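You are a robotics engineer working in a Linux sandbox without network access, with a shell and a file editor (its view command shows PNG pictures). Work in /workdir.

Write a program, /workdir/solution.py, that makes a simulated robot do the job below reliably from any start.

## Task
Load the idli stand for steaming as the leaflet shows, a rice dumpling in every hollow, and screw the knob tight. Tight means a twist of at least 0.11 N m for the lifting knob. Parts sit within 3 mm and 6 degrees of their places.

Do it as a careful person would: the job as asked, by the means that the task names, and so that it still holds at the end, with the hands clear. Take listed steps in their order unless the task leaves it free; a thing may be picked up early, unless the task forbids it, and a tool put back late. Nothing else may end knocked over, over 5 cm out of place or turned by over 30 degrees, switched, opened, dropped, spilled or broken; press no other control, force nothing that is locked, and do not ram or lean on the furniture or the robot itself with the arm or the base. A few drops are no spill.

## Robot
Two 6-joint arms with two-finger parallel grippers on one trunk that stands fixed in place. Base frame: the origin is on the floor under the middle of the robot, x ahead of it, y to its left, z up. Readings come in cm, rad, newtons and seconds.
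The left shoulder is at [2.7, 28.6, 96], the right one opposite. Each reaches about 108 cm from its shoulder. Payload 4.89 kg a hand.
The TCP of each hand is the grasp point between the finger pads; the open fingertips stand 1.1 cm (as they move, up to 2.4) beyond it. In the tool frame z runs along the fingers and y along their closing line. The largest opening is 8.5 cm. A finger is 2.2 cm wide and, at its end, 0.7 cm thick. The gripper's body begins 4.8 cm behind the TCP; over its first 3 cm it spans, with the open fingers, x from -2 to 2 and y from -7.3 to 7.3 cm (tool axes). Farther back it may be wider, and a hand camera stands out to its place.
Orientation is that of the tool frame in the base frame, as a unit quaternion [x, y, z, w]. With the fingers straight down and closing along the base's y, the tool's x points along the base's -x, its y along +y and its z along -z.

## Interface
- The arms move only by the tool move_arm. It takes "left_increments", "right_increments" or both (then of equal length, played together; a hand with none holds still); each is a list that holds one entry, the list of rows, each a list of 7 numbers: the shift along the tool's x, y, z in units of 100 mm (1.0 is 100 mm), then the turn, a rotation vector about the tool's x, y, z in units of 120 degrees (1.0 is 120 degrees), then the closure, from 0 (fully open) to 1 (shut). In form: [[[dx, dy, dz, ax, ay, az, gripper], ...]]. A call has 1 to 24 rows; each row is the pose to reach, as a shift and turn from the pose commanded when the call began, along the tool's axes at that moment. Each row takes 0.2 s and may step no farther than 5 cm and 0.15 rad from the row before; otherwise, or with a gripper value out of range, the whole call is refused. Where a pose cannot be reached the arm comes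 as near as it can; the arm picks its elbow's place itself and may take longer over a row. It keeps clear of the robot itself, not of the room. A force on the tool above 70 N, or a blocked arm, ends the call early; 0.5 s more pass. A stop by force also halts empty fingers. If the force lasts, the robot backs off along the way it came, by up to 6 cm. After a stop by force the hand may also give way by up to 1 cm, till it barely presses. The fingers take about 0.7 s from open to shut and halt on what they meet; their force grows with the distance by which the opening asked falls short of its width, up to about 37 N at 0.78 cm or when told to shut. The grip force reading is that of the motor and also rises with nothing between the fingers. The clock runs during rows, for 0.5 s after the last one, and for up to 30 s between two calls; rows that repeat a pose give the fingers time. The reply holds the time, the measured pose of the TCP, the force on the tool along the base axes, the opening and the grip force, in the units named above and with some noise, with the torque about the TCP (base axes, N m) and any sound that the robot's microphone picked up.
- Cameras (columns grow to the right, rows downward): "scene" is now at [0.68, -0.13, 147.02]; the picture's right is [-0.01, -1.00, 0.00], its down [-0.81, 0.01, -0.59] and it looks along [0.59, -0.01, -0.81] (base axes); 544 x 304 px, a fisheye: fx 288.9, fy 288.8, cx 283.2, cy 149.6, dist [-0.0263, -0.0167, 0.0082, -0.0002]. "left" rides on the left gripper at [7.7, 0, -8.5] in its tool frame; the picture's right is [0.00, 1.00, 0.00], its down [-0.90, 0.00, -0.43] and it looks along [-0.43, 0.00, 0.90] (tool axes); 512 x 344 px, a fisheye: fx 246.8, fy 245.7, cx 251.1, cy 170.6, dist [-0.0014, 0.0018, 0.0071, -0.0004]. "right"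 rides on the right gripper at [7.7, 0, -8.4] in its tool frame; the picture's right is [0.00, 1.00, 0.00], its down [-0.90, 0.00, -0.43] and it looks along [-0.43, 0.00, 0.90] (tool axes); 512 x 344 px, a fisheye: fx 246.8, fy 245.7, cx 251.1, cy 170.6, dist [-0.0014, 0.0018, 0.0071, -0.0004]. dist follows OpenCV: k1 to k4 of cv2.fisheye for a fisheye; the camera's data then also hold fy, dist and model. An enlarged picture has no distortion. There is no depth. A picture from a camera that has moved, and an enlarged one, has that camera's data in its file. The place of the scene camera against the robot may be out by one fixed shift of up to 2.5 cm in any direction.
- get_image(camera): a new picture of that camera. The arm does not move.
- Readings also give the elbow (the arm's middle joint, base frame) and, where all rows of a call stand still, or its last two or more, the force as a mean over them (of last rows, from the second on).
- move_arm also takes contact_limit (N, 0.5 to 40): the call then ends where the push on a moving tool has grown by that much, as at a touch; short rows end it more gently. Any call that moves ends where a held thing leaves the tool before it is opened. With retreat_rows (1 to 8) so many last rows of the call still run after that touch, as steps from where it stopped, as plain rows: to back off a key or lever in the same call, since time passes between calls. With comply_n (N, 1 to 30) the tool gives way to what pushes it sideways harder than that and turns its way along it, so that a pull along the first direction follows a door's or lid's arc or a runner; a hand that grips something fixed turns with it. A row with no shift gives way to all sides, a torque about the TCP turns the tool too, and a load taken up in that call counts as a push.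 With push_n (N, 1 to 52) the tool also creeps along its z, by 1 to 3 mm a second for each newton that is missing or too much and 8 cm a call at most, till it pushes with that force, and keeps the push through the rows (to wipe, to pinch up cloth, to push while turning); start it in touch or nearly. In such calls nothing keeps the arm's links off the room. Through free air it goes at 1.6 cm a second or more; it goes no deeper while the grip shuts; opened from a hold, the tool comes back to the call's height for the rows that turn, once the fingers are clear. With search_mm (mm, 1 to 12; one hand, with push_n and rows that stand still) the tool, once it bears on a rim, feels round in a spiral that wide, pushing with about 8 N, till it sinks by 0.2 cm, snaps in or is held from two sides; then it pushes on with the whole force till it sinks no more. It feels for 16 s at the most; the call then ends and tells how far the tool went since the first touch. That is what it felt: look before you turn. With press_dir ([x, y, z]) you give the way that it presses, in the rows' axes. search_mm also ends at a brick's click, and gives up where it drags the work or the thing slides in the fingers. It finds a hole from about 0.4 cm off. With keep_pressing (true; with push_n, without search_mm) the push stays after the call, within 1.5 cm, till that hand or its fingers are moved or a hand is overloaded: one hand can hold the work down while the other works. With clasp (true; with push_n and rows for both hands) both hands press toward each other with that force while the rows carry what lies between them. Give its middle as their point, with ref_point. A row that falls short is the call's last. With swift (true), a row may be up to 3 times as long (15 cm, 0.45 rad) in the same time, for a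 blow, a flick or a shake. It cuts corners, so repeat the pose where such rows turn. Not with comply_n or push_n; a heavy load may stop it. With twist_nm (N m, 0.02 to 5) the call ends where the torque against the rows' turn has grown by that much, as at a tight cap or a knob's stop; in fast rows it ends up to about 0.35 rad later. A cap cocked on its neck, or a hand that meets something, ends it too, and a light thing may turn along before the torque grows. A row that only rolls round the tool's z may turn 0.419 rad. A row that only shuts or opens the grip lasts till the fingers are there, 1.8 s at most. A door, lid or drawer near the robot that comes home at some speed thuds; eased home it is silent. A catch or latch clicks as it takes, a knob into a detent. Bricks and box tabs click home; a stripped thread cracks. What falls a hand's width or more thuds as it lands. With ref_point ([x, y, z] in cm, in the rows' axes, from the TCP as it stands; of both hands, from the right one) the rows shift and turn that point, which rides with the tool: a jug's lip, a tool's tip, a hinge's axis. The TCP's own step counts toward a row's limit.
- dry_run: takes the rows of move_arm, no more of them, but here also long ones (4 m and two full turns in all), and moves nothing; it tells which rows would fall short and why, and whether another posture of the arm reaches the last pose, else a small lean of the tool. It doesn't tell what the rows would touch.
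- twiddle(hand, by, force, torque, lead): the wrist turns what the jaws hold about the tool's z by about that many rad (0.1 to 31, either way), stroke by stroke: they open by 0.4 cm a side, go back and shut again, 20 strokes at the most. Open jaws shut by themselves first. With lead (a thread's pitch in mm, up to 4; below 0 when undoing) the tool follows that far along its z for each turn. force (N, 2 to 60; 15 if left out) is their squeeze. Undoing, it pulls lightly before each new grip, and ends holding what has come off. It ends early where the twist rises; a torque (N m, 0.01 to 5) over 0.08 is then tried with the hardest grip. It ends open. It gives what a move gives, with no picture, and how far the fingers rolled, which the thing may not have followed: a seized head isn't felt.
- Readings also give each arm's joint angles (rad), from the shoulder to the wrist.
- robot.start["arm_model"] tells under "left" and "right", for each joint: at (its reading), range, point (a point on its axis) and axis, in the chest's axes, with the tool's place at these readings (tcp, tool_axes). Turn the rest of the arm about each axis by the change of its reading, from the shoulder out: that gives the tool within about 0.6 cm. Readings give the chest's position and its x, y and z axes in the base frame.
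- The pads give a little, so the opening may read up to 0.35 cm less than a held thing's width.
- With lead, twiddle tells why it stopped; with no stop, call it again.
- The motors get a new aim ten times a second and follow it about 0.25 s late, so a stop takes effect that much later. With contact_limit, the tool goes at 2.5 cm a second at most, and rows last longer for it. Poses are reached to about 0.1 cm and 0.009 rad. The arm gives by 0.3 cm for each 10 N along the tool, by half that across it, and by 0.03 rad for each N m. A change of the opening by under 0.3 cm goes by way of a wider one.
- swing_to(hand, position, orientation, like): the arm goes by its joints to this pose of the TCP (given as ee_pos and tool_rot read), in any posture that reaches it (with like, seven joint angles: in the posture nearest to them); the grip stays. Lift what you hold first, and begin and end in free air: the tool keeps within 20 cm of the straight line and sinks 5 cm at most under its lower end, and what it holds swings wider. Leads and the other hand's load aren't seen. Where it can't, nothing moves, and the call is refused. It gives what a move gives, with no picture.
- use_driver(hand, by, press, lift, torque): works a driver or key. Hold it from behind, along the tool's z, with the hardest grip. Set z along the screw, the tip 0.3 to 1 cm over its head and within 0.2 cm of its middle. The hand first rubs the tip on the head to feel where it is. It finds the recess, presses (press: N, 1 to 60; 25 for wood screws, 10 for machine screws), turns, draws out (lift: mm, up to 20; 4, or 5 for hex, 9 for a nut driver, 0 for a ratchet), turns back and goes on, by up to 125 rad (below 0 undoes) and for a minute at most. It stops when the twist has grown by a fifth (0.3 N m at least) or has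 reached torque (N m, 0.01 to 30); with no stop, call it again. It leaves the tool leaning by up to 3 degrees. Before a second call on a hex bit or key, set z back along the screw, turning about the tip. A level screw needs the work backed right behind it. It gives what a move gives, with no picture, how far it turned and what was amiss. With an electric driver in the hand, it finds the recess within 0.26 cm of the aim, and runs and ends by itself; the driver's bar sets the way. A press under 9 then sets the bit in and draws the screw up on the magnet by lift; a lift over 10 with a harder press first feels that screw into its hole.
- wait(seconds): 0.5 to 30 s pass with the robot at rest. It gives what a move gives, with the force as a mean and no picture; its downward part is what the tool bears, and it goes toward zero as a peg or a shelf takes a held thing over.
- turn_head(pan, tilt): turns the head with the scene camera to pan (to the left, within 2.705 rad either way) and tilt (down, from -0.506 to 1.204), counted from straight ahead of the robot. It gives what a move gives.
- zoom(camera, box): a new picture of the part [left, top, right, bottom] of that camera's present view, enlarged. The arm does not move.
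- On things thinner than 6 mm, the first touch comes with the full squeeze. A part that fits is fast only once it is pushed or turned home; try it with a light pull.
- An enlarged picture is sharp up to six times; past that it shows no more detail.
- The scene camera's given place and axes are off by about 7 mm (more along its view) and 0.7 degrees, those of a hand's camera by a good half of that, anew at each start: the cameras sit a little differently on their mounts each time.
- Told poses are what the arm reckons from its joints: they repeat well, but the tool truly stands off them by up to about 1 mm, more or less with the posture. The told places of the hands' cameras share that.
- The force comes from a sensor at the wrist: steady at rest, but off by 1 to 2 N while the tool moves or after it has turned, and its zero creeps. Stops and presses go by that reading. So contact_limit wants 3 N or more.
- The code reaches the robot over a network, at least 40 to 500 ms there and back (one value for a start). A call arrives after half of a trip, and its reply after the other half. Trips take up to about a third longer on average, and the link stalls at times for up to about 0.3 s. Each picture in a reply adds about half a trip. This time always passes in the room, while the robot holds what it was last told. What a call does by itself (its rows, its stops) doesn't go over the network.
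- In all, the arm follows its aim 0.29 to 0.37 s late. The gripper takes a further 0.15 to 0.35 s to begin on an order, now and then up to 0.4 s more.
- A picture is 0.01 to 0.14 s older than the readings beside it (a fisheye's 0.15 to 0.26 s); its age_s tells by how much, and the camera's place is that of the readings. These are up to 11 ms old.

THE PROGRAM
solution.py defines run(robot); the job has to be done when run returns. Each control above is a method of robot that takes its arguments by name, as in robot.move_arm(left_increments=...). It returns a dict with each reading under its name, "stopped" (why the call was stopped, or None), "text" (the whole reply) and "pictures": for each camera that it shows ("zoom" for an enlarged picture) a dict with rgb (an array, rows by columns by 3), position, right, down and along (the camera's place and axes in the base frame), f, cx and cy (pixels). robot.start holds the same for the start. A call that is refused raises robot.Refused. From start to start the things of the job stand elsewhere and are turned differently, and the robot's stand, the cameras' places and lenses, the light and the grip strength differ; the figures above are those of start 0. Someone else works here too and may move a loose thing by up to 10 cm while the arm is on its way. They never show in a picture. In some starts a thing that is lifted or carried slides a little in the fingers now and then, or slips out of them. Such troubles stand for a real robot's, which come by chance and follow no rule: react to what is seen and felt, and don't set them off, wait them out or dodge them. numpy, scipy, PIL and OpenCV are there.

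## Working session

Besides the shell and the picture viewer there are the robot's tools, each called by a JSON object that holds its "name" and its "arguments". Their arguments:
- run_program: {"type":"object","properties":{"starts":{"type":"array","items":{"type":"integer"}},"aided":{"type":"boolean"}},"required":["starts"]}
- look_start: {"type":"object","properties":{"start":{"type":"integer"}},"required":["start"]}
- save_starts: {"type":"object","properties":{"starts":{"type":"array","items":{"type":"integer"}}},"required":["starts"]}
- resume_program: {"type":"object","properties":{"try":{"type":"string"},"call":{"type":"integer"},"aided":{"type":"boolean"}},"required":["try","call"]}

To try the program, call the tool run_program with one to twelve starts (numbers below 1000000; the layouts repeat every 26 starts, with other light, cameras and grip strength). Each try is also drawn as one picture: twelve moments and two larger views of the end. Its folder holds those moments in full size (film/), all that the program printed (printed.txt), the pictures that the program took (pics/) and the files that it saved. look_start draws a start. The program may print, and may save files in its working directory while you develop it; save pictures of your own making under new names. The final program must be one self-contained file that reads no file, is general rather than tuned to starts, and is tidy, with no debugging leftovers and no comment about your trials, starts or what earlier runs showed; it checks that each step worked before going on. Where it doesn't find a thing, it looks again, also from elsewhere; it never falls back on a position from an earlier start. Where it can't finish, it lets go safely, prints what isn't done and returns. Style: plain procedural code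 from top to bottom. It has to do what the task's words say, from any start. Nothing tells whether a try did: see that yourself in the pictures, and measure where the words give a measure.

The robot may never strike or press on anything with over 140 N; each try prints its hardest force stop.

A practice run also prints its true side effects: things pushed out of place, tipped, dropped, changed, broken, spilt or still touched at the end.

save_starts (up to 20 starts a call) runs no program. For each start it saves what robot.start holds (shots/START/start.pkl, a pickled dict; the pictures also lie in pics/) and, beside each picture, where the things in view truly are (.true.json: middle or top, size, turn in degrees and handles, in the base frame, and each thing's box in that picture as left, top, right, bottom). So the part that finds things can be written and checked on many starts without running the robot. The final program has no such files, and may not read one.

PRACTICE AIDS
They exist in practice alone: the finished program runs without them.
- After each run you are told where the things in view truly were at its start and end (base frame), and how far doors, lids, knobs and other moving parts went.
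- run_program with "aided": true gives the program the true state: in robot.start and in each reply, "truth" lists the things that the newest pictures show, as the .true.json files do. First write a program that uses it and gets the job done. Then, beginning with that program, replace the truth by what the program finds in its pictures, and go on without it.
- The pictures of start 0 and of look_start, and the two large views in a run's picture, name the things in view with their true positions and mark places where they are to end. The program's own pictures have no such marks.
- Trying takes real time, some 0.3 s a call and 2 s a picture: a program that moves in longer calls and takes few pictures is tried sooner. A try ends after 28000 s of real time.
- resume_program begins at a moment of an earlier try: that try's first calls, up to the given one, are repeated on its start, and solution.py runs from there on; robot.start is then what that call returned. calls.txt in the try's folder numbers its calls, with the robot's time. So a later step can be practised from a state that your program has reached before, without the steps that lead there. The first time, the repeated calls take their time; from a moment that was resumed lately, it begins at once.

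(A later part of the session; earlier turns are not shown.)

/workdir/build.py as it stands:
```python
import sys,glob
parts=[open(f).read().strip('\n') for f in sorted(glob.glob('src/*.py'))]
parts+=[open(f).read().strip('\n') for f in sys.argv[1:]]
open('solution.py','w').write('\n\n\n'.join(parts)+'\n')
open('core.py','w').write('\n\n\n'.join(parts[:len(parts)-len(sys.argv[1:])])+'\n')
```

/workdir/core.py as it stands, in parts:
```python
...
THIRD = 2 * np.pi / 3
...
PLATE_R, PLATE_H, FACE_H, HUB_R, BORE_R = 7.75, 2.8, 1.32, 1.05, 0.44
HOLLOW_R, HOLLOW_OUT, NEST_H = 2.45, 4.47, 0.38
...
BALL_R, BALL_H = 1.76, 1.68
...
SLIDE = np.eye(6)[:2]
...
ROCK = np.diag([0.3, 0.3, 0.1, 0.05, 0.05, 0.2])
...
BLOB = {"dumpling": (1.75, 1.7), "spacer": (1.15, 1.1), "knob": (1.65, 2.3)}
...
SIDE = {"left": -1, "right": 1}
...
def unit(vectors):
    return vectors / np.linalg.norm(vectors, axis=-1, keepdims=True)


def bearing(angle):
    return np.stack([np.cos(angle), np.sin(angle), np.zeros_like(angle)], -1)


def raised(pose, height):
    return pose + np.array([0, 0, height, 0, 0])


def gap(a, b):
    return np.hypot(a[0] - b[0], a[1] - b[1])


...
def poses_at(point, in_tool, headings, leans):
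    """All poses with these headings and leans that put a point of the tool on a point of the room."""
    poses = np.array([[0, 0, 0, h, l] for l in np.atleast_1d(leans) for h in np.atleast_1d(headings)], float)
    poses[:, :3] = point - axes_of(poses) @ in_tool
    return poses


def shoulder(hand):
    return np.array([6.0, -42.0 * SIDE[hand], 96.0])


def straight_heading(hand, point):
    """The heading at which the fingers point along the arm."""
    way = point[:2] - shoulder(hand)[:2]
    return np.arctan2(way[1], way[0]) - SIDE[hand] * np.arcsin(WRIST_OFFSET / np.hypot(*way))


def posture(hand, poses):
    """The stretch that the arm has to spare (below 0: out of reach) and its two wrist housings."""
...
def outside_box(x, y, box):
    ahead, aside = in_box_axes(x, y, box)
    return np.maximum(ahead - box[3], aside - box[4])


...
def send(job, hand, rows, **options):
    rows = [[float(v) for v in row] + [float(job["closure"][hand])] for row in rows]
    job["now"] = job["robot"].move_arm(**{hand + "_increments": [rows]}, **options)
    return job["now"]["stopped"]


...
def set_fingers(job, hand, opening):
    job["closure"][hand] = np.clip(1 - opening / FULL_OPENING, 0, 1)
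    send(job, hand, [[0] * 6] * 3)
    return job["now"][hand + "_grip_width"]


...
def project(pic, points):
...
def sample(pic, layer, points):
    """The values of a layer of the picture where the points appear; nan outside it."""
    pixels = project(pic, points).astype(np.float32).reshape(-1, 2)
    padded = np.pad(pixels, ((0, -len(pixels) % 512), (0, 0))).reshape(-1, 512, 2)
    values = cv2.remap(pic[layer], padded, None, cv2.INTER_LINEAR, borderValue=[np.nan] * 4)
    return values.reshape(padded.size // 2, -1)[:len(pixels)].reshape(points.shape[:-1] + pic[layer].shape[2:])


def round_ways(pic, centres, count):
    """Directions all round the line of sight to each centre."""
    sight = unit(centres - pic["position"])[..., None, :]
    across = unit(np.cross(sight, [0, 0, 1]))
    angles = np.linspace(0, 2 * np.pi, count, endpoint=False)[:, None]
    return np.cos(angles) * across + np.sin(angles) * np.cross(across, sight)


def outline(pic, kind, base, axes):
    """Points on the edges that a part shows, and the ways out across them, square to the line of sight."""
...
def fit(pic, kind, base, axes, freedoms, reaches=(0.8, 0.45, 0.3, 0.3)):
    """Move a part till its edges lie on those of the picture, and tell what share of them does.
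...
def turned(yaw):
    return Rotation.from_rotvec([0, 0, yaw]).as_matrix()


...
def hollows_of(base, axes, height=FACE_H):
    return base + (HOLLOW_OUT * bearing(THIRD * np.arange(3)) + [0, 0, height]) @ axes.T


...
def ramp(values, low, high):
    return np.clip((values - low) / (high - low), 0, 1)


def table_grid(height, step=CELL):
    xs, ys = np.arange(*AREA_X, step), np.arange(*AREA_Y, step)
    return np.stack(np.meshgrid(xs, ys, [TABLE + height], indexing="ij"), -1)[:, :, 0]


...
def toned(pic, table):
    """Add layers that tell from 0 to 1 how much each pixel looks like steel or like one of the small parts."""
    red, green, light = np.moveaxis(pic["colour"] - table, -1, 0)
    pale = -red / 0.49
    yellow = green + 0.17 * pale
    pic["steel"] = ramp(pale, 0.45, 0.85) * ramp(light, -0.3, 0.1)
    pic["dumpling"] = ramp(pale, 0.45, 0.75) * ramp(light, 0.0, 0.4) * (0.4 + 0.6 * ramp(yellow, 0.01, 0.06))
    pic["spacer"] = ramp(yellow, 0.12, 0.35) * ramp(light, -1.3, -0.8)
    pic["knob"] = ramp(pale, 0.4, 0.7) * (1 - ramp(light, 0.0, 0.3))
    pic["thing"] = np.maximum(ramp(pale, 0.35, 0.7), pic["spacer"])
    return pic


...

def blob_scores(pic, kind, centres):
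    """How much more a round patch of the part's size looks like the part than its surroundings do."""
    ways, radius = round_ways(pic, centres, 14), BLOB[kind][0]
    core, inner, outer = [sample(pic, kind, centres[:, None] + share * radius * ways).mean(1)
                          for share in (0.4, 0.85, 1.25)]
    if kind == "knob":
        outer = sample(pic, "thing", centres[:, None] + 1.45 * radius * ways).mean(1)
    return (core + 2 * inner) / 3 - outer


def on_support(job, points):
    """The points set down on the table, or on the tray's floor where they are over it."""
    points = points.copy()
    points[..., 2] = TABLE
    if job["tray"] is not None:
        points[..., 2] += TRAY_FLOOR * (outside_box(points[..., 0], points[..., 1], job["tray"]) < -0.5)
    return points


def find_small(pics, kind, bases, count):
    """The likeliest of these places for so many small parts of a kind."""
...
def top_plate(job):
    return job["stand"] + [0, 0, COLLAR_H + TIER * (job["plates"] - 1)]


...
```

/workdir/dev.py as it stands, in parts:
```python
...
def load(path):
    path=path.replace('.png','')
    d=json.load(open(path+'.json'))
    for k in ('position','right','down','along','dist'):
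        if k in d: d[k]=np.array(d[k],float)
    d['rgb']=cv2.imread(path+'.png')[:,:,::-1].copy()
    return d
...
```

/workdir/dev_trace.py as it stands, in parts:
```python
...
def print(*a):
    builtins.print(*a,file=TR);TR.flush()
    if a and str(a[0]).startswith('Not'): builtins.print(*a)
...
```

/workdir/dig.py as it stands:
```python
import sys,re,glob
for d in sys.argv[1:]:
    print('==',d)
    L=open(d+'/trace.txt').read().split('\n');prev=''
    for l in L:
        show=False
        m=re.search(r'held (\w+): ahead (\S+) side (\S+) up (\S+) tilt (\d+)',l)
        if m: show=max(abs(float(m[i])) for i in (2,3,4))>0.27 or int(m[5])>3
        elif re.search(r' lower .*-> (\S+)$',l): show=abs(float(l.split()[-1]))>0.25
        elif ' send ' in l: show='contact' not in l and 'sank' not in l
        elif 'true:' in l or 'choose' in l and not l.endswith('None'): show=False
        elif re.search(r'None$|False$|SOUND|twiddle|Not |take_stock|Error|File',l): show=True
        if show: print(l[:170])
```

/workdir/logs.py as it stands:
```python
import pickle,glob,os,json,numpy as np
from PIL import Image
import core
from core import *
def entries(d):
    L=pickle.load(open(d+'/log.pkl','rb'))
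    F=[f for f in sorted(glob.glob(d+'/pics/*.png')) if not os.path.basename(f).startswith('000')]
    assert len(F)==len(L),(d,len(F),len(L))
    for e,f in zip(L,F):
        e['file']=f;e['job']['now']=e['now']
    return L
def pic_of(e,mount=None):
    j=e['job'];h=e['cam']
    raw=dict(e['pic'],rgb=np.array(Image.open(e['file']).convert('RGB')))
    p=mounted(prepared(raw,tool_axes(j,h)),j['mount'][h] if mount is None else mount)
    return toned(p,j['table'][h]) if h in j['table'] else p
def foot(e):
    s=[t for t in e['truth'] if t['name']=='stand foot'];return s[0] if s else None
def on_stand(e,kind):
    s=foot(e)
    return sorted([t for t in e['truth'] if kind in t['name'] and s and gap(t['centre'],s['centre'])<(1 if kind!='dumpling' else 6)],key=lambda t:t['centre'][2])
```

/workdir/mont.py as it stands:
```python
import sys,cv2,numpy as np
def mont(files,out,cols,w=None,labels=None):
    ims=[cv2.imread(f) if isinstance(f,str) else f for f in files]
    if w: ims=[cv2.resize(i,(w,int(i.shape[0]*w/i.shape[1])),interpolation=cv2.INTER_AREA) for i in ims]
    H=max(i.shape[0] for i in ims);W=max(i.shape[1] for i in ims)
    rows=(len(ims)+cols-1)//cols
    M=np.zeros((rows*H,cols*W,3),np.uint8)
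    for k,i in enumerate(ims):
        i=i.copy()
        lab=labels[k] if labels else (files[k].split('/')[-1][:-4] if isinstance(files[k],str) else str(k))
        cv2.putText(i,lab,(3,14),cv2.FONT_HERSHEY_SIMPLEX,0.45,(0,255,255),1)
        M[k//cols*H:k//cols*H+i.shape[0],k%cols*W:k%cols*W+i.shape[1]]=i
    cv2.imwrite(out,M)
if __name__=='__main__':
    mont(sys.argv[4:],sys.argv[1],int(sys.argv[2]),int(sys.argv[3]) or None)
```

View /tmp/m.png

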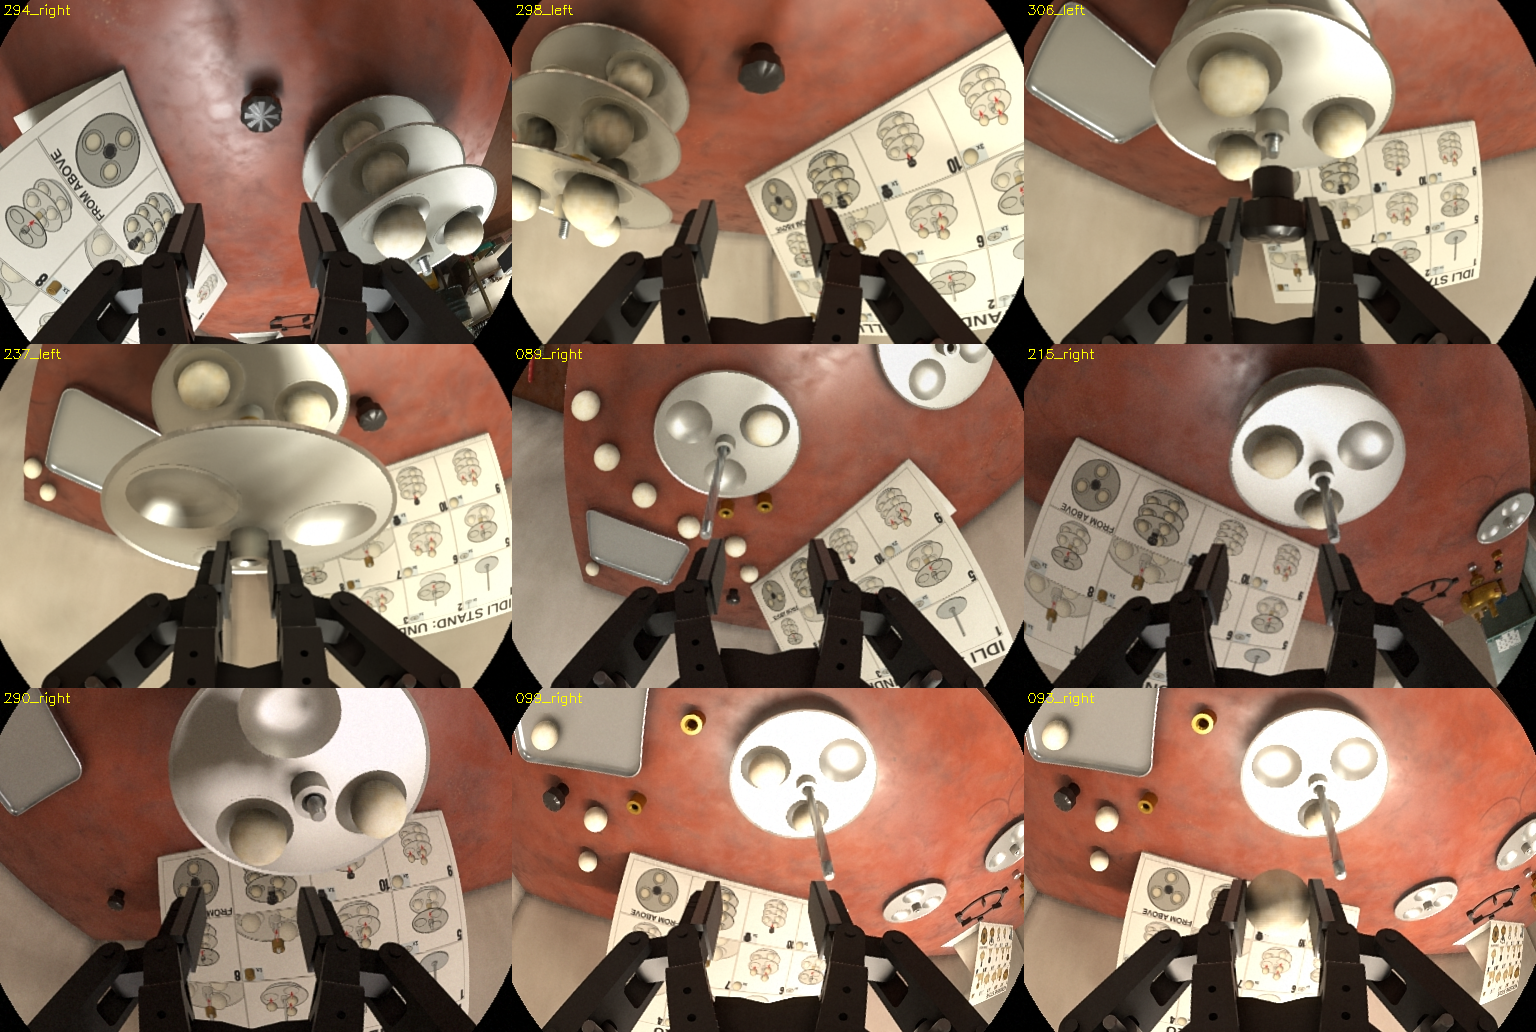

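```bash
cd /workdir && cat > t_knob.py <<'E'
import sys
from logs import *
from mont import mont
def knob_views(runs):
    for d in runs:
        L=entries(d)
        for e in L:
            if e['tag'] in('fetch','inspect') and not e['job']['held'] and e['cam'] in e['job']['axis']:
                j=e['job'];P=np.array(e['now'][e['cam']+'_ee_pos'])
                k=[t for t in e['truth'] if 'knob' in t['name'] and gap(t['centre'],P)<5]
                if k:
                    f=[x for x in L if foot(x) and x['job']['axis'].get(e['cam']) is not None and x['n']>35 and len(x['job']['axis'])==2][0]
                    off=(f['job']['axis'][e['cam']]-foot(f)['centre'])*[1,1,0]
                    yield d,e,pic_of(e),on_support(j,np.array(k[0]['centre'])+off)
if __name__=='__main__':
    ims=[]
    for d,e,p,b in knob_views(sorted(glob.glob('runs/01[67]_*'))):
        base,_,q=fit(p,'knob',b,np.eye(3),SLIDE,(.6,.4,.3))
        w=b-p['position'];sl=np.degrees(np.arctan2(np.hypot(*w[:2]),-w[2]));w=unit(w*[1,1,0])
        s=blob_scores(p,'knob',(b+[0,0,2.3])[None])[0]
        print(d[-7:],'slant %.0f ahead %.2f side %.2f q %.2f blob %.2f'%(sl,(base-b)@w,np.cross(w,base-b)[2],q,s))
        c=project(p,b+[0,0,2]);im=cv2.resize(p['rgb'][int(c[1])-40:int(c[1])+40,int(c[0])-40:int(c[0])+40],None,fx=3,fy=3,interpolation=cv2.INTER_CUBIC)
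        im=(255*(im.clip(0,255)/255)**.6).astype(np.uint8)
        for u in project(p,outline(p,'knob',b,np.eye(3))[0]): cv2.circle(im,tuple(((u-[int(c[0])-40,int(c[1])-40]+.5)*3-.5).round().astype(int)),1,(0,255,0),-1)
        ims.append(im)
    mont(ims[:18],'/tmp/m.png',6,240)
E
python3 t_knob.py
cat > t_occ.py <<'E'
import sys
from logs import *
R=[]
for d in sys.argv[1:]:
    for e in entries(d):
        j=e['job']
        if e['tag'] in('fill_hollow','thread') and foot(e):
            p=pic_of(e);base,axes,q=fit(p,'plate',top_plate(j),turned(j['yaw']),ROCK)
            if gap(base,j['stand'])>.6: continue
            red,green,light=np.moveaxis(p['colour']-j['table'][e['cam']],-1,0);p['y']=green-.17*red/.49
            for k,c in enumerate(hollows_of(base,axes,NEST_H+BALL_H)):
                ways=round_ways(p,c,24)
                y=np.concatenate([sample(p,'y',c+s*BALL_R*ways) for s in(.4,.6,.8)])
                ring=sample(p,'y',base+[0,0,FACE_H]+7.3*bearing(np.arange(48)*np.pi/24))
                b,_,qq=fit(p,'dumpling',c-[0,0,BALL_H],np.eye(3),SLIDE,(.45,.3))
                R.append((k in j['filled'],np.nanpercentile(y,50),np.nanpercentile(y,80),np.nanpercentile(y,50)-np.nanmedian(ring),np.nanpercentile(y,80)-np.nanmedian(ring),np.nanpercentile(y,80)-np.nanpercentile(ring,80),qq,np.isnan(y).mean()))
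R=np.array(R,float);np.save('/tmp/occ.npy',R)
np.set_printoptions(precision=3,suppress=True)
for v in(0,1):
    r=R[(R[:,0]==v)&(R[:,-1]<.3)];print(v,len(r),(R[:,0]==v).sum());print(np.nanpercentile(r[:,1:],[0,2,50,98,100],axis=0))
E
python3 t_occ.py runs/016_* runs/017_* 2>&1 | grep -v Warn
```

```text
_start1 slant 25 ahead -0.01 side -0.09 q 0.61 blob 0.74
_start1 slant 26 ahead -0.01 side -0.10 q 0.45 blob 0.73
_start1 slant 24 ahead 0.03 side -0.10 q 0.60 blob 0.73
_start2 slant 23 ahead 0.05 side 0.01 q 0.66 blob 0.55
_start2 slant 24 ahead 0.04 side 0.03 q 0.58 blob 0.53
_start3 slant 24 ahead -0.02 side -0.01 q 0.65 blob 0.14
_start3 slant 25 ahead -0.03 side -0.01 q 0.66 blob 0.23
start10 slant 24 ahead -0.03 side -0.07 q 0.56 blob 0.60
start11 slant 19 ahead -0.07 side -0.02 q 0.66 blob -0.06
start11 slant 25 ahead -0.04 side -0.04 q 0.66 blob -0.05
_start4 slant 24 ahead 0.01 side 0.14 q 0.59 blob -0.20
_start5 slant 31 ahead -0.12 side -0.08 q 0.60 blob 0.72
_start6 slant 25 ahead -0.12 side 0.03 q 0.50 blob 0.70
_start6 slant 25 ahead -0.12 side -0.01 q 0.49 blob 0.70
_start7 slant 35 ahead -0.04 side 0.12 q 0.64 blob 0.66
_start7 slant 32 ahead -0.04 side 0.13 q 0.58 blob 0.66
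_start8 slant 35 ahead -0.10 side -0.09 q 0.64 blob 0.72
_start9 slant 36 ahead -0.19 side -0.01 q 0.64 blob 0.67
_start9 slant 37 ahead -0.21 side 0.01 q 0.66 blob 0.68
  return _nanquantile_unchecked(
0 203 216
[[-0.085 -0.01  -0.052 -0.008 -0.034  0.15   0.   ]
 [-0.051  0.003 -0.026 -0.004 -0.025  0.182  0.   ]
 [ 0.005  0.02  -0.002  0.015  0.002  0.338  0.   ]
 [ 0.038  0.053  0.099  0.129  0.091  0.467  0.027]
 [ 0.052  0.067  0.131  0.16   0.153  0.508  0.056]]
1 315 315
[[-0.047  0.033 -0.057  0.023  0.014  0.214  0.   ]
 [ 0.017  0.074  0.03   0.065  0.043  0.275  0.   ]
 [ 0.078  0.106  0.098  0.13   0.107  0.531  0.   ]
 [ 0.11   0.142  0.17   0.207  0.183  0.779  0.   ]
 [ 0.123  0.161  0.194  0.231  0.22   0.898  0.   ]]
```

View /tmp/m.png

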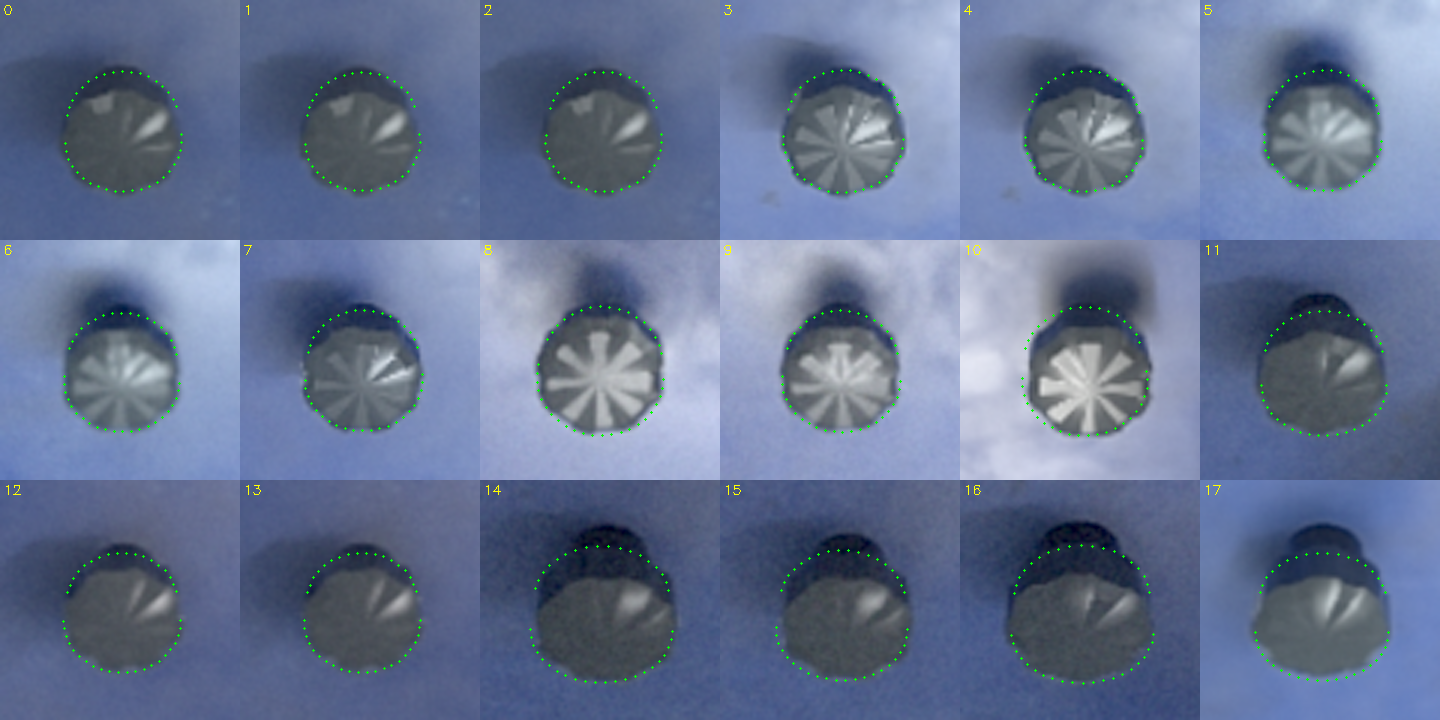

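```bash
cd /workdir && cat > t_occ.py <<'E'
import sys
from logs import *
from mont import mont
R=[];C=[]
for d in sys.argv[1:]:
    for e in entries(d):
        j=e['job']
        if e['tag'] in('fill_hollow','thread') and foot(e):
            p=pic_of(e);base,axes,q=fit(p,'plate',top_plate(j),turned(j['yaw']),ROCK)
            if gap(base,j['stand'])>.6: continue
            red,green,light=np.moveaxis(p['colour']-j['table'][e['cam']],-1,0);p['y']=green-.17*red/.49
            for k,c in enumerate(hollows_of(base,axes,NEST_H+BALL_H)):
                ways=round_ways(p,c,24)
                pts=np.concatenate([c+s*BALL_R*ways for s in(.4,.6,.8)])
                y=sample(p,'y',pts)
                if np.isnan(y).mean()>.3: continue
                col=sample(p,'colour',pts);rb=col[:,0]+col[:,1]
                face=sample(p,'colour',base+[0,0,FACE_H]+7.3*bearing(np.arange(48)*np.pi/24));frb=face[:,0]+face[:,1]
                b,_,qq=fit(p,'dumpling',c-[0,0,BALL_H],np.eye(3),SLIDE,(.45,.3))
                R.append((k in j['filled'],np.nanpercentile(y,80),np.nanpercentile(rb,80)-np.nanpercentile(frb,80),np.nanpercentile(col[:,1],80)-np.nanpercentile(face[:,1],80),qq))
                u=project(p,c);r=int(np.linalg.norm(project(p,c+ways[0]*3.2)-u))
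                C.append(cv2.resize(cv2.getRectSubPix(p['rgb'].astype(np.uint8),(2*r,2*r),tuple(u)),(140,140))[...,::-1])
R=np.array(R,float);pickle.dump((R,C),open('/tmp/occ.pkl','wb'))
np.set_printoptions(precision=3,suppress=True)
for v in(0,1):
    r=R[(R[:,0]==v)];print(v,len(r));print(np.nanpercentile(r[:,1:],[0,2,50,98,100],axis=0))
o=np.argsort(R[:,1]);a=[i for i in o if R[i,0]][:10];b=[i for i in o if not R[i,0]][-10:]
print(R[a+b,1:].T)
mont([np.ascontiguousarray(C[i]) for i in a+b],'/tmp/m.png',10,140)
E
python3 t_occ.py runs/016_* runs/017_* 2>&1 | grep -v Warn
```

```text
0 203
[[-0.01  -0.082 -0.045  0.15 ]
 [ 0.003 -0.058 -0.035  0.182]
 [ 0.02  -0.003  0.002  0.338]
 [ 0.053  0.181  0.114  0.467]
 [ 0.067  0.281  0.185  0.508]]
1 315
[[ 0.033 -0.057 -0.004  0.214]
 [ 0.074  0.047  0.044  0.275]
 [ 0.106  0.185  0.126  0.531]
 [ 0.142  0.339  0.225  0.779]
 [ 0.161  0.387  0.265  0.898]]
[[ 0.033  0.036  0.063  0.064  0.067  0.071  0.074  0.075  0.075  0.076
   0.047  0.048  0.048  0.051  0.052  0.053  0.054  0.067  0.067  0.067]
 [-0.057  0.048  0.054  0.017  0.038  0.034  0.164  0.052  0.256  0.135
  -0.002  0.072  0.063  0.14  -0.032  0.125  0.073  0.084  0.086  0.09 ]
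 [-0.004  0.044  0.045  0.031  0.039  0.042  0.109  0.04   0.161  0.095
  -0.001  0.047  0.043  0.083 -0.011  0.071  0.042  0.049  0.051  0.059]
 [ 0.642  0.251  0.677  0.552  0.716  0.641  0.327  0.606  0.323  0.408
   0.291  0.269  0.281  0.384  0.264  0.27   0.373  0.34   0.431  0.306]]
```

View /tmp/m.png

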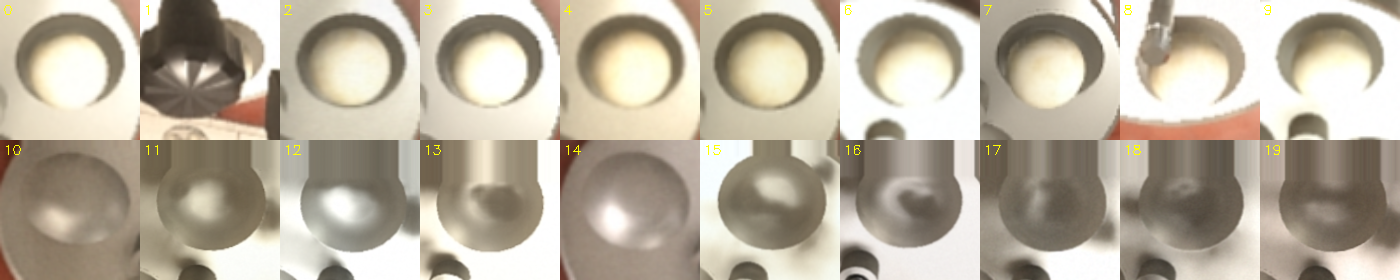

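```bash
cd /workdir && cat > t_occ.py <<'E'
import sys
from logs import *
R=[]
for d in sys.argv[1:]:
    for e in entries(d):
        j=e['job']
        if e['tag'] in('fill_hollow','thread') and foot(e) and not(j['plates']==3 and j['loose']['knob']==0):
            p=pic_of(e);base,axes,q=fit(p,'plate',top_plate(j),turned(j['yaw']),ROCK)
            if gap(base,j['stand'])>.6: continue
            red,green,light=np.moveaxis(p['colour']-j['table'][e['cam']],-1,0);p['y']=green-.17*red/.49
            for k,c in enumerate(hollows_of(base,axes,NEST_H)):
                b,_,qq=fit(p,'dumpling',c,np.eye(3),SLIDE,(.45,.3))
                c=b+[0,0,BALL_H];ways=round_ways(p,c,24)
                y=sample(p,'y',np.concatenate([c+s*BALL_R*ways for s in(.4,.6,.8)]))
                if np.isnan(y).mean()>.3: continue
                a,o=[sample(p,'colour',c+s*BALL_R*ways)[:,2] for s in(.85,1.12)]
                yi,yo=[sample(p,'y',c+s*BALL_R*ways) for s in(.8,1.15)]
                R.append((k in j['filled'],np.nanpercentile(y,80),qq,np.nanmean(np.abs(a-o)),np.nanmean(yi-yo),np.nanmean(yi)))
R=np.array(R,float);np.save('/tmp/occ.npy',R)
E
python3 t_occ.py runs/016_* runs/017_* 2>&1 | grep -v Warn; python3 - <<'E'
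import numpy as np,itertools
np.set_printoptions(precision=3,suppress=True)
R=np.load('/tmp/occ.npy');y=R[:,0]>0
for v in(0,1): print(np.percentile(R[y==v,1:],[0,2,50,98,100],axis=0))
from scipy.optimize import minimize
for n in (2,3):
  for cols in itertools.combinations(range(1,6),n):
    X=R[:,cols];Xs=(X-X.mean(0))/X.std(0)
    f=lambda w:np.logaddexp(0,-(2*y-1)*(Xs@w[:-1]+w[-1])).sum()+.05*w[:-1]@w[:-1]
    w=minimize(f,np.zeros(n+1)).x;ww=w[:-1]/X.std(0);ww/=ww[0];s=X@ww
    print(cols,ww,'empty max %.3f filled min %.3f  margin %.2f'%(s[~y].max(),s[y].min(),(s[y].min()-s[~y].max())/(np.median(s[y])-np.median(s[~y]))))
E
```

```text
[[-0.022  0.162  0.101 -0.065 -0.049]
 [ 0.002  0.218  0.134 -0.032 -0.031]
 [ 0.022  0.334  0.247 -0.01   0.008]
 [ 0.055  0.459  0.377  0.024  0.042]
 [ 0.068  0.501  0.477  0.046  0.064]]
[[ 0.025  0.261  0.075 -0.044 -0.002]
 [ 0.065  0.275  0.115 -0.019  0.017]
 [ 0.106  0.531  0.258  0.047  0.067]
 [ 0.141  0.779  0.543  0.082  0.11 ]
 [ 0.155  0.794  0.688  0.088  0.156]]
(1, 2) [1.    0.105] empty max 0.104 filled min 0.084  margin -0.20
(1, 3) [1.   0.05] empty max 0.082 filled min 0.046  margin -0.42
(1, 4) [ 1.    -0.054] empty max 0.067 filled min 0.026  margin -0.50
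(1, 5) [ 1.    -0.235] empty max 0.054 filled min 0.022  margin -0.45
(2, 3) [ 1.    -0.125] empty max 0.474 filled min 0.212  margin -1.32
(2, 4) [1.    7.006] empty max 0.640 filled min 0.101  margin -0.94
(2, 5) [1.    7.127] empty max 0.779 filled min 0.329  margin -0.71
(3, 4) [ 1.    31.499] empty max 1.685 filled min -1.130  margin -1.55
(3, 5) [  1.    -61.595] empty max 3.105 filled min -9.210  margin 3.47
(4, 5) [1.    1.611] empty max 0.131 filled min -0.038  margin -1.09
(1, 2, 3) [1.    0.098 0.014] empty max 0.104 filled min 0.085  margin -0.19
(1, 2, 4) [ 1.     0.1   -0.098] empty max 0.102 filled min 0.081  margin -0.22
(1, 2, 5) [ 1.     0.088 -0.289] empty max 0.085 filled min 0.072  margin -0.15
(1, 3, 4) [ 1.     0.049 -0.076] empty max 0.079 filled min 0.048  margin -0.39
(1, 3, 5) [ 1.     0.048 -0.253] empty max 0.065 filled min 0.043  margin -0.32
(1, 4, 5) [ 1.    -0.    -0.234] empty max 0.054 filled min 0.022  margin -0.45
(2, 3, 4) [ 1.    -0.158  6.757] empty max 0.590 filled min 0.068  margin -0.93
(2, 3, 5) [ 1.    -0.406  6.699] empty max 0.646 filled min 0.224  margin -0.74
(2, 4, 5) [1.    3.308 5.799] empty max 0.788 filled min 0.219  margin -0.79
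(3, 4, 5) [  1.    -50.386 -82.626] empty max 6.158 filled min -16.945  margin 2.94
```

```bash
cd /workdir
grep -n twiddle runs/017_start5/calls.txt runs/016_start3/calls.txt; grep twiddle runs/017_start5/trace.txt; cat > dev_tq.py <<'E'
def run(robot):
    job={"robot":robot,"now":robot.start,"closure":{"left":0,"right":.5}}
    hand='right'
    def tr():
        r=robot.get_image(camera=hand)
        print('  truth',[(t['name'][-4:],t['yaw'],t['centre']) for t in r['truth'] if t['name'] in('lifting knob','stand foot')])
    tr()
    r=job['now']=robot.twiddle(hand=hand,by=14,force=15,torque=0.05,lead=1.25);print(r['stopped'],r['fingers rolled'],r[hand+'_ft_torque'],r[hand+'_joint angles'][-1],r[hand+'_grip_width']);tr()
    set_fingers(job,hand,0)
    print(job['now'][hand+'_ft_torque'],job['now'][hand+'_wrist_force'],job['now'][hand+'_joint angles'][-1]);out=[]
    for i in range(22):
        s=send(job,hand,[[0,0,0,0,0,.05/THIRD]]*3);n=job['now'];out.append(n[hand+'_ft_torque'][2])
        if i%7==6: tr()
    print(out);print(n['text'].count('mean'),[k for k in n if 'mean' in k])
E
python3 build.py dev_tq.py
```

```text
runs/017_start5/calls.txt:283:283 663.7 s twiddle
runs/017_start5/calls.txt:284:284 729.6 s twiddle
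runs/017_start5/calls.txt:285:285 784.0 s twiddle
runs/016_start3/calls.txt:283:283 584.2 s twiddle
runs/016_start3/calls.txt:284:284 650.0 s twiddle
runs/016_start3/calls.txt:285:285 702.0 s twiddle
   twiddle None 13.998 [86.05, -14.32, 92.03] [-0.7, 0.21, 0.01] [1.5, 5.4, 1.6]
   twiddle None 13.998 [86.14, -14.3, 91.87] [0.09, -0.04, 0.01] [-0.4, -0.7, -0.4]
   twiddle the twist at the wrist rose to the torque asked for 11.083 [86.05, -14.12, 91.72] [-0.27, 0.01, 0.01] [0.0, 2.1, 0.4]
```

{"name": "resume_program", "arguments": {"try": "runs/017_start5", "call": 284, "aided": true}}

```text
start 5: the program ran to its end; ended at 820 s after 29 calls; force stops 0; side effects: idli knob is still touched; picture: runs/018_start5/film.png
truly, at the start (base frame, cm): stand foot middle [86.1, -14.6, 81.5], turned -90.0 degrees; idli plate middle [77.0, 1.0, 75.4], turned -90.0 degrees; rice dumpling middle [69.7, -61.7, 75.7], turned -90.0 degrees; rice dumpling middle [79.4, -28.3, 75.7], turned -119.0 degrees; brass spacer middle [91.1, -25.6, 74.9], turned -33.0 degrees; idli plate middle [72.5, 24.7, 75.4], turned 120.0 degrees; rice dumpling middle [95.9, -32.6, 75.7], turned 48.0 degrees; rice dumpling middle [69.1, -17.6, 75.7], turned -116.0 degrees; rice dumpling middle [94.3, -47.3, 75.7], turned -112.0 degrees; brass spacer middle [95.2, -21.8, 74.9], turned -1.0 degrees; idli plate middle [98.8, 7.7, 75.4], turned -99.0 degrees; rice dumpling middle [73.0, -24.0, 75.7], turned 162.0 degrees; rice dumpling middle [76.0, -14.0, 75.7], turned 136.0 degrees; rice dumpling middle [87.4, -31.7, 75.7], turned 10.0 degrees; steel tray middle [79.5, -47.0, 74.7], turned -90.0 degrees
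truly, at the end (base frame, cm): stand foot middle [86.1, -14.2, 81.5], turned -108.0 degrees; idli plate middle [86.1, -14.2, 77.0], turned -115.0 degrees; rice dumpling middle [82.2, -12.4, 87.0], turned -72.0 degrees; rice dumpling middle [86.5, -18.6, 77.6], turned -90.0 degrees; rice dumpling middle [89.6, -11.7, 87.0], turned 67.0 degrees; idli plate middle [86.0, -14.2, 86.4], turned 126.0 degrees; rice dumpling middle [82.2, -12.0, 82.3], turned 41.0 degrees; rice dumpling middle [86.5, -18.6, 82.3], turned -99.0 degrees; rice dumpling middle [86.5, -18.6, 87.0], turned -146.0 degrees; idli plate middle [86.1, -14.1, 81.7], turned -117.0 degrees; rice dumpling middle [82.0, -12.3, 77.6], turned 150.0 degrees; rice dumpling middle [89.6, -11.4, 77.6], turned 49.0 degrees; rice dumpling middle [89.8, -11.6, 82.3], turned 29.0 degrees; lifting knob middle [86.1, -14.2, 89.5], turned 163.0 degrees; leaflet middle [116.6, -26.4, 87.3], turned -92.0 degrees; steel tray middle [79.5, -47.0, 74.7], turned -90.0 degrees
  truth [('foot', -88.0, [86.1, -14.3, 81.5]), ('knob', 108.0, [86.1, -14.3, 89.7])]
the twist at the wrist rose to the torque asked for 10.524 [0.12, -0.08, 0.0] -0.23 4.93
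  truth [('foot', -89.0, [86.0, -14.3, 81.5]), ('knob', -135.0, [86.0, -14.3, 89.5])]
[0.08, -0.13, -0.02] [-0.7, -0.6, 0.1] -0.23
  truth [('foot', -89.0, [86.0, -14.3, 81.5]), ('knob', -155.0, [86.0, -14.3, 89.5])]
  truth [('foot', -93.0, [86.0, -14.2, 81.5]), ('knob', -175.0, [86.0, -14.2, 89.5])]
  truth [('foot', -106.0, [86.1, -14.1, 81.5]), ('knob', 166.0, [86.1, -14.1, 89.5])]
[0.05, 0.06, 0.06, 0.07, 0.12, 0.1, 0.15, 0.14, 0.17, 0.2, 0.1, 0.24, 0.23, 0.26, 0.18, 0.12, 0.21, 0.16, 0.22, 0.13, 0.3, 0.23]
2 ['left_mean force', 'right_mean force']
```

```bash
cd /workdir
python3 - <<'E'
s=open('src/d_find.py').read()
a=s.index('def blob_scores');b=s.index('def on_support')
s=s[:a]+'''def blob_scores(pic, kind, centres):
    """How much more a round patch of the part's size looks like the part than its surroundings do."""
    ways, radius = round_ways(pic, centres, 14), BLOB[kind][0]
    core, inner, outer = [centres[:, None] + share * radius * ways for share in (0.4, 0.85, 1.25)]
    if kind == "knob":
        darker = ramp(sample(pic, "redness", outer) - sample(pic, "redness", inner), 0.05, 0.4)
        return darker.mean(1) * (sample(pic, "thing", core).mean(1) + sample(pic, kind, inner).mean(1)) / 2
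    core, inner, outer = [sample(pic, kind, ring).mean(1) for ring in (core, inner, outer)]
    return (core + 2 * inner) / 3 - outer


'''+s[b:]
s=s.replace('''    pic["thing"] =''','''    pic["redness"] = red + light
    pic["thing"] =''')
open('src/d_find.py','w').write(s)
E
python3 build.py; cat > t_knob2.py <<'E'
from logs import *
from t_knob import knob_views
import warnings;warnings.simplefilter('ignore')
runs=sorted(glob.glob('runs/01[67]_*'))
print([round(float(blob_scores(p,'knob',(b+[0,0,2.3])[None])[0]),2) for d,e,p,b in knob_views(runs)])
for d in runs:
    L=entries(d);i=[k for k,e in enumerate(L) if e['tag']=='fetch'][0]
    S=L[i-5:i];pics=[pic_of(e) for e in S];j=L[i]['job']
    T=[t for e in L[:i] for t in e['truth'] if 'knob' in t['name']]
    grid=on_support(j,table_grid(0,.3)).reshape(-1,3);x,y=grid[:,0],grid[:,1]
    ok=(y>j['wall']+1)&(x>59)&(x<120)&(y<32)&(outside_box(x-8,y,np.add(j['leaflet'],[0,0,0,8,0]))>.8)
    for t in j['things']:
        if t['kind']=='plate': ok&=np.hypot(*(grid-t['base'])[:,:2].T)>PLATE_R
    ok&=np.hypot(*(grid-j['stand'])[:,:2].T)>6.5
    op=core.peaks;res=[]
    core.peaks=lambda *a:res.append(op(a[0],a[1],a[2],.05,3)) or res[-1]
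    core.find_small(pics,'knob',grid[ok],3);core.peaks=op
    print(d[-7:],[('T' if T and gap(b,T[-1]['centre'])<2 else '(%.0f,%.0f)'%tuple(b[:2]))+'%.2f'%s for b,s in res[0]])
E
python3 t_knob2.py; python3 - <<'E'
from core import *
for hand in SIDE:
  for r in (85,86,87,88,89,90,91):
    p=shoulder(hand)+r*bearing(np.array(.45*SIDE[hand]));p[2]=92.2
    P=poses_at(p,np.zeros(3),straight_heading(hand,p),0.)
    print(r,round(float(min(posture(hand,P)[0][0],posture(hand,raised(P,4.5))[0][0])),2),end=' | ')
E
```

```text
[0.76, 0.76, 0.74, 0.81, 0.78, 0.72, 0.76, 0.73, 0.72, 0.7, 0.55, 0.71, 0.72, 0.72, 0.69, 0.77, 0.68, 0.67, 0.65]
_start0 ['(81,-45)0.32', '(115,-27)0.32', '(60,-59)0.29']
_start1 ['T0.52', '(81,15)0.22', '(99,5)0.22']
_start2 ['T0.46', '(102,-28)0.26', '(102,-18)0.25']
_start3 ['T0.42', '(79,-44)0.30', '(72,23)0.25']
start10 ['T0.54', '(83,-41)0.30', '(113,-30)0.28']
start11 ['T0.43', '(71,-46)0.32', '(73,-31)0.24']
_start4 ['T0.37', '(65,-40)0.24', '(61,31)0.24']
_start5 ['T0.41', '(60,-63)0.26', '(61,-55)0.26']
_start6 ['T0.50', '(65,13)0.22', '(97,9)0.22']
_start7 ['T0.44', '(82,-38)0.27', '(86,27)0.23']
_start8 ['T0.34', '(63,25)0.23', '(82,18)0.22']
_start9 ['T0.40', '(116,-32)0.25', '(89,10)0.24']
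85 3.28 | 86 2.32 | 87 1.36 | 88 0.4 | 89 -0.56 | 90 -1.53 | 91 -2.49 | 85 3.28 | 86 2.32 | 87 1.36 | 88 0.4 | 89 -0.56 | 90 -1.53 | 91 -2.49 | 
```

```bash
cd /workdir && ls src && git status 2>/dev/null | head -3; cp -r src /tmp/src_v1
python3 - <<'E'
from logs import *
L=entries('runs/016_start0');i=[k for k,e in enumerate(L) if e['tag']=='fetch'][0]
S=L[i-5:i];pics=[pic_of(e) for e in S];j=L[i]['job']
b=np.array([101.5,-32.6,76.3]);print(j['leaflet'],outside_box(b[0]-8,b[1],np.add(j['leaflet'],[0,0,0,8,0])))
print([(float(sample(p,'thing',b[None])[0]),float(blob_scores(p,'knob',b[None])[0])) for p in pics])
E
```

```text
a_head.py
b_arm.py
c_see.py
d_find.py
e_plan.py
f_work.py
[np.float64(120.99999999999977), np.float64(-6.799999999998818), np.float64(-0.15707963267948966), 9.65, 21.0] 8.784306975962036
[(nan, nan), (0.33011096715927124, 0.3708374798297882), (0.4658302664756775, 0.061132386326789856), (0.34382468461990356, 0.06920038908720016), (nan, nan)]
```

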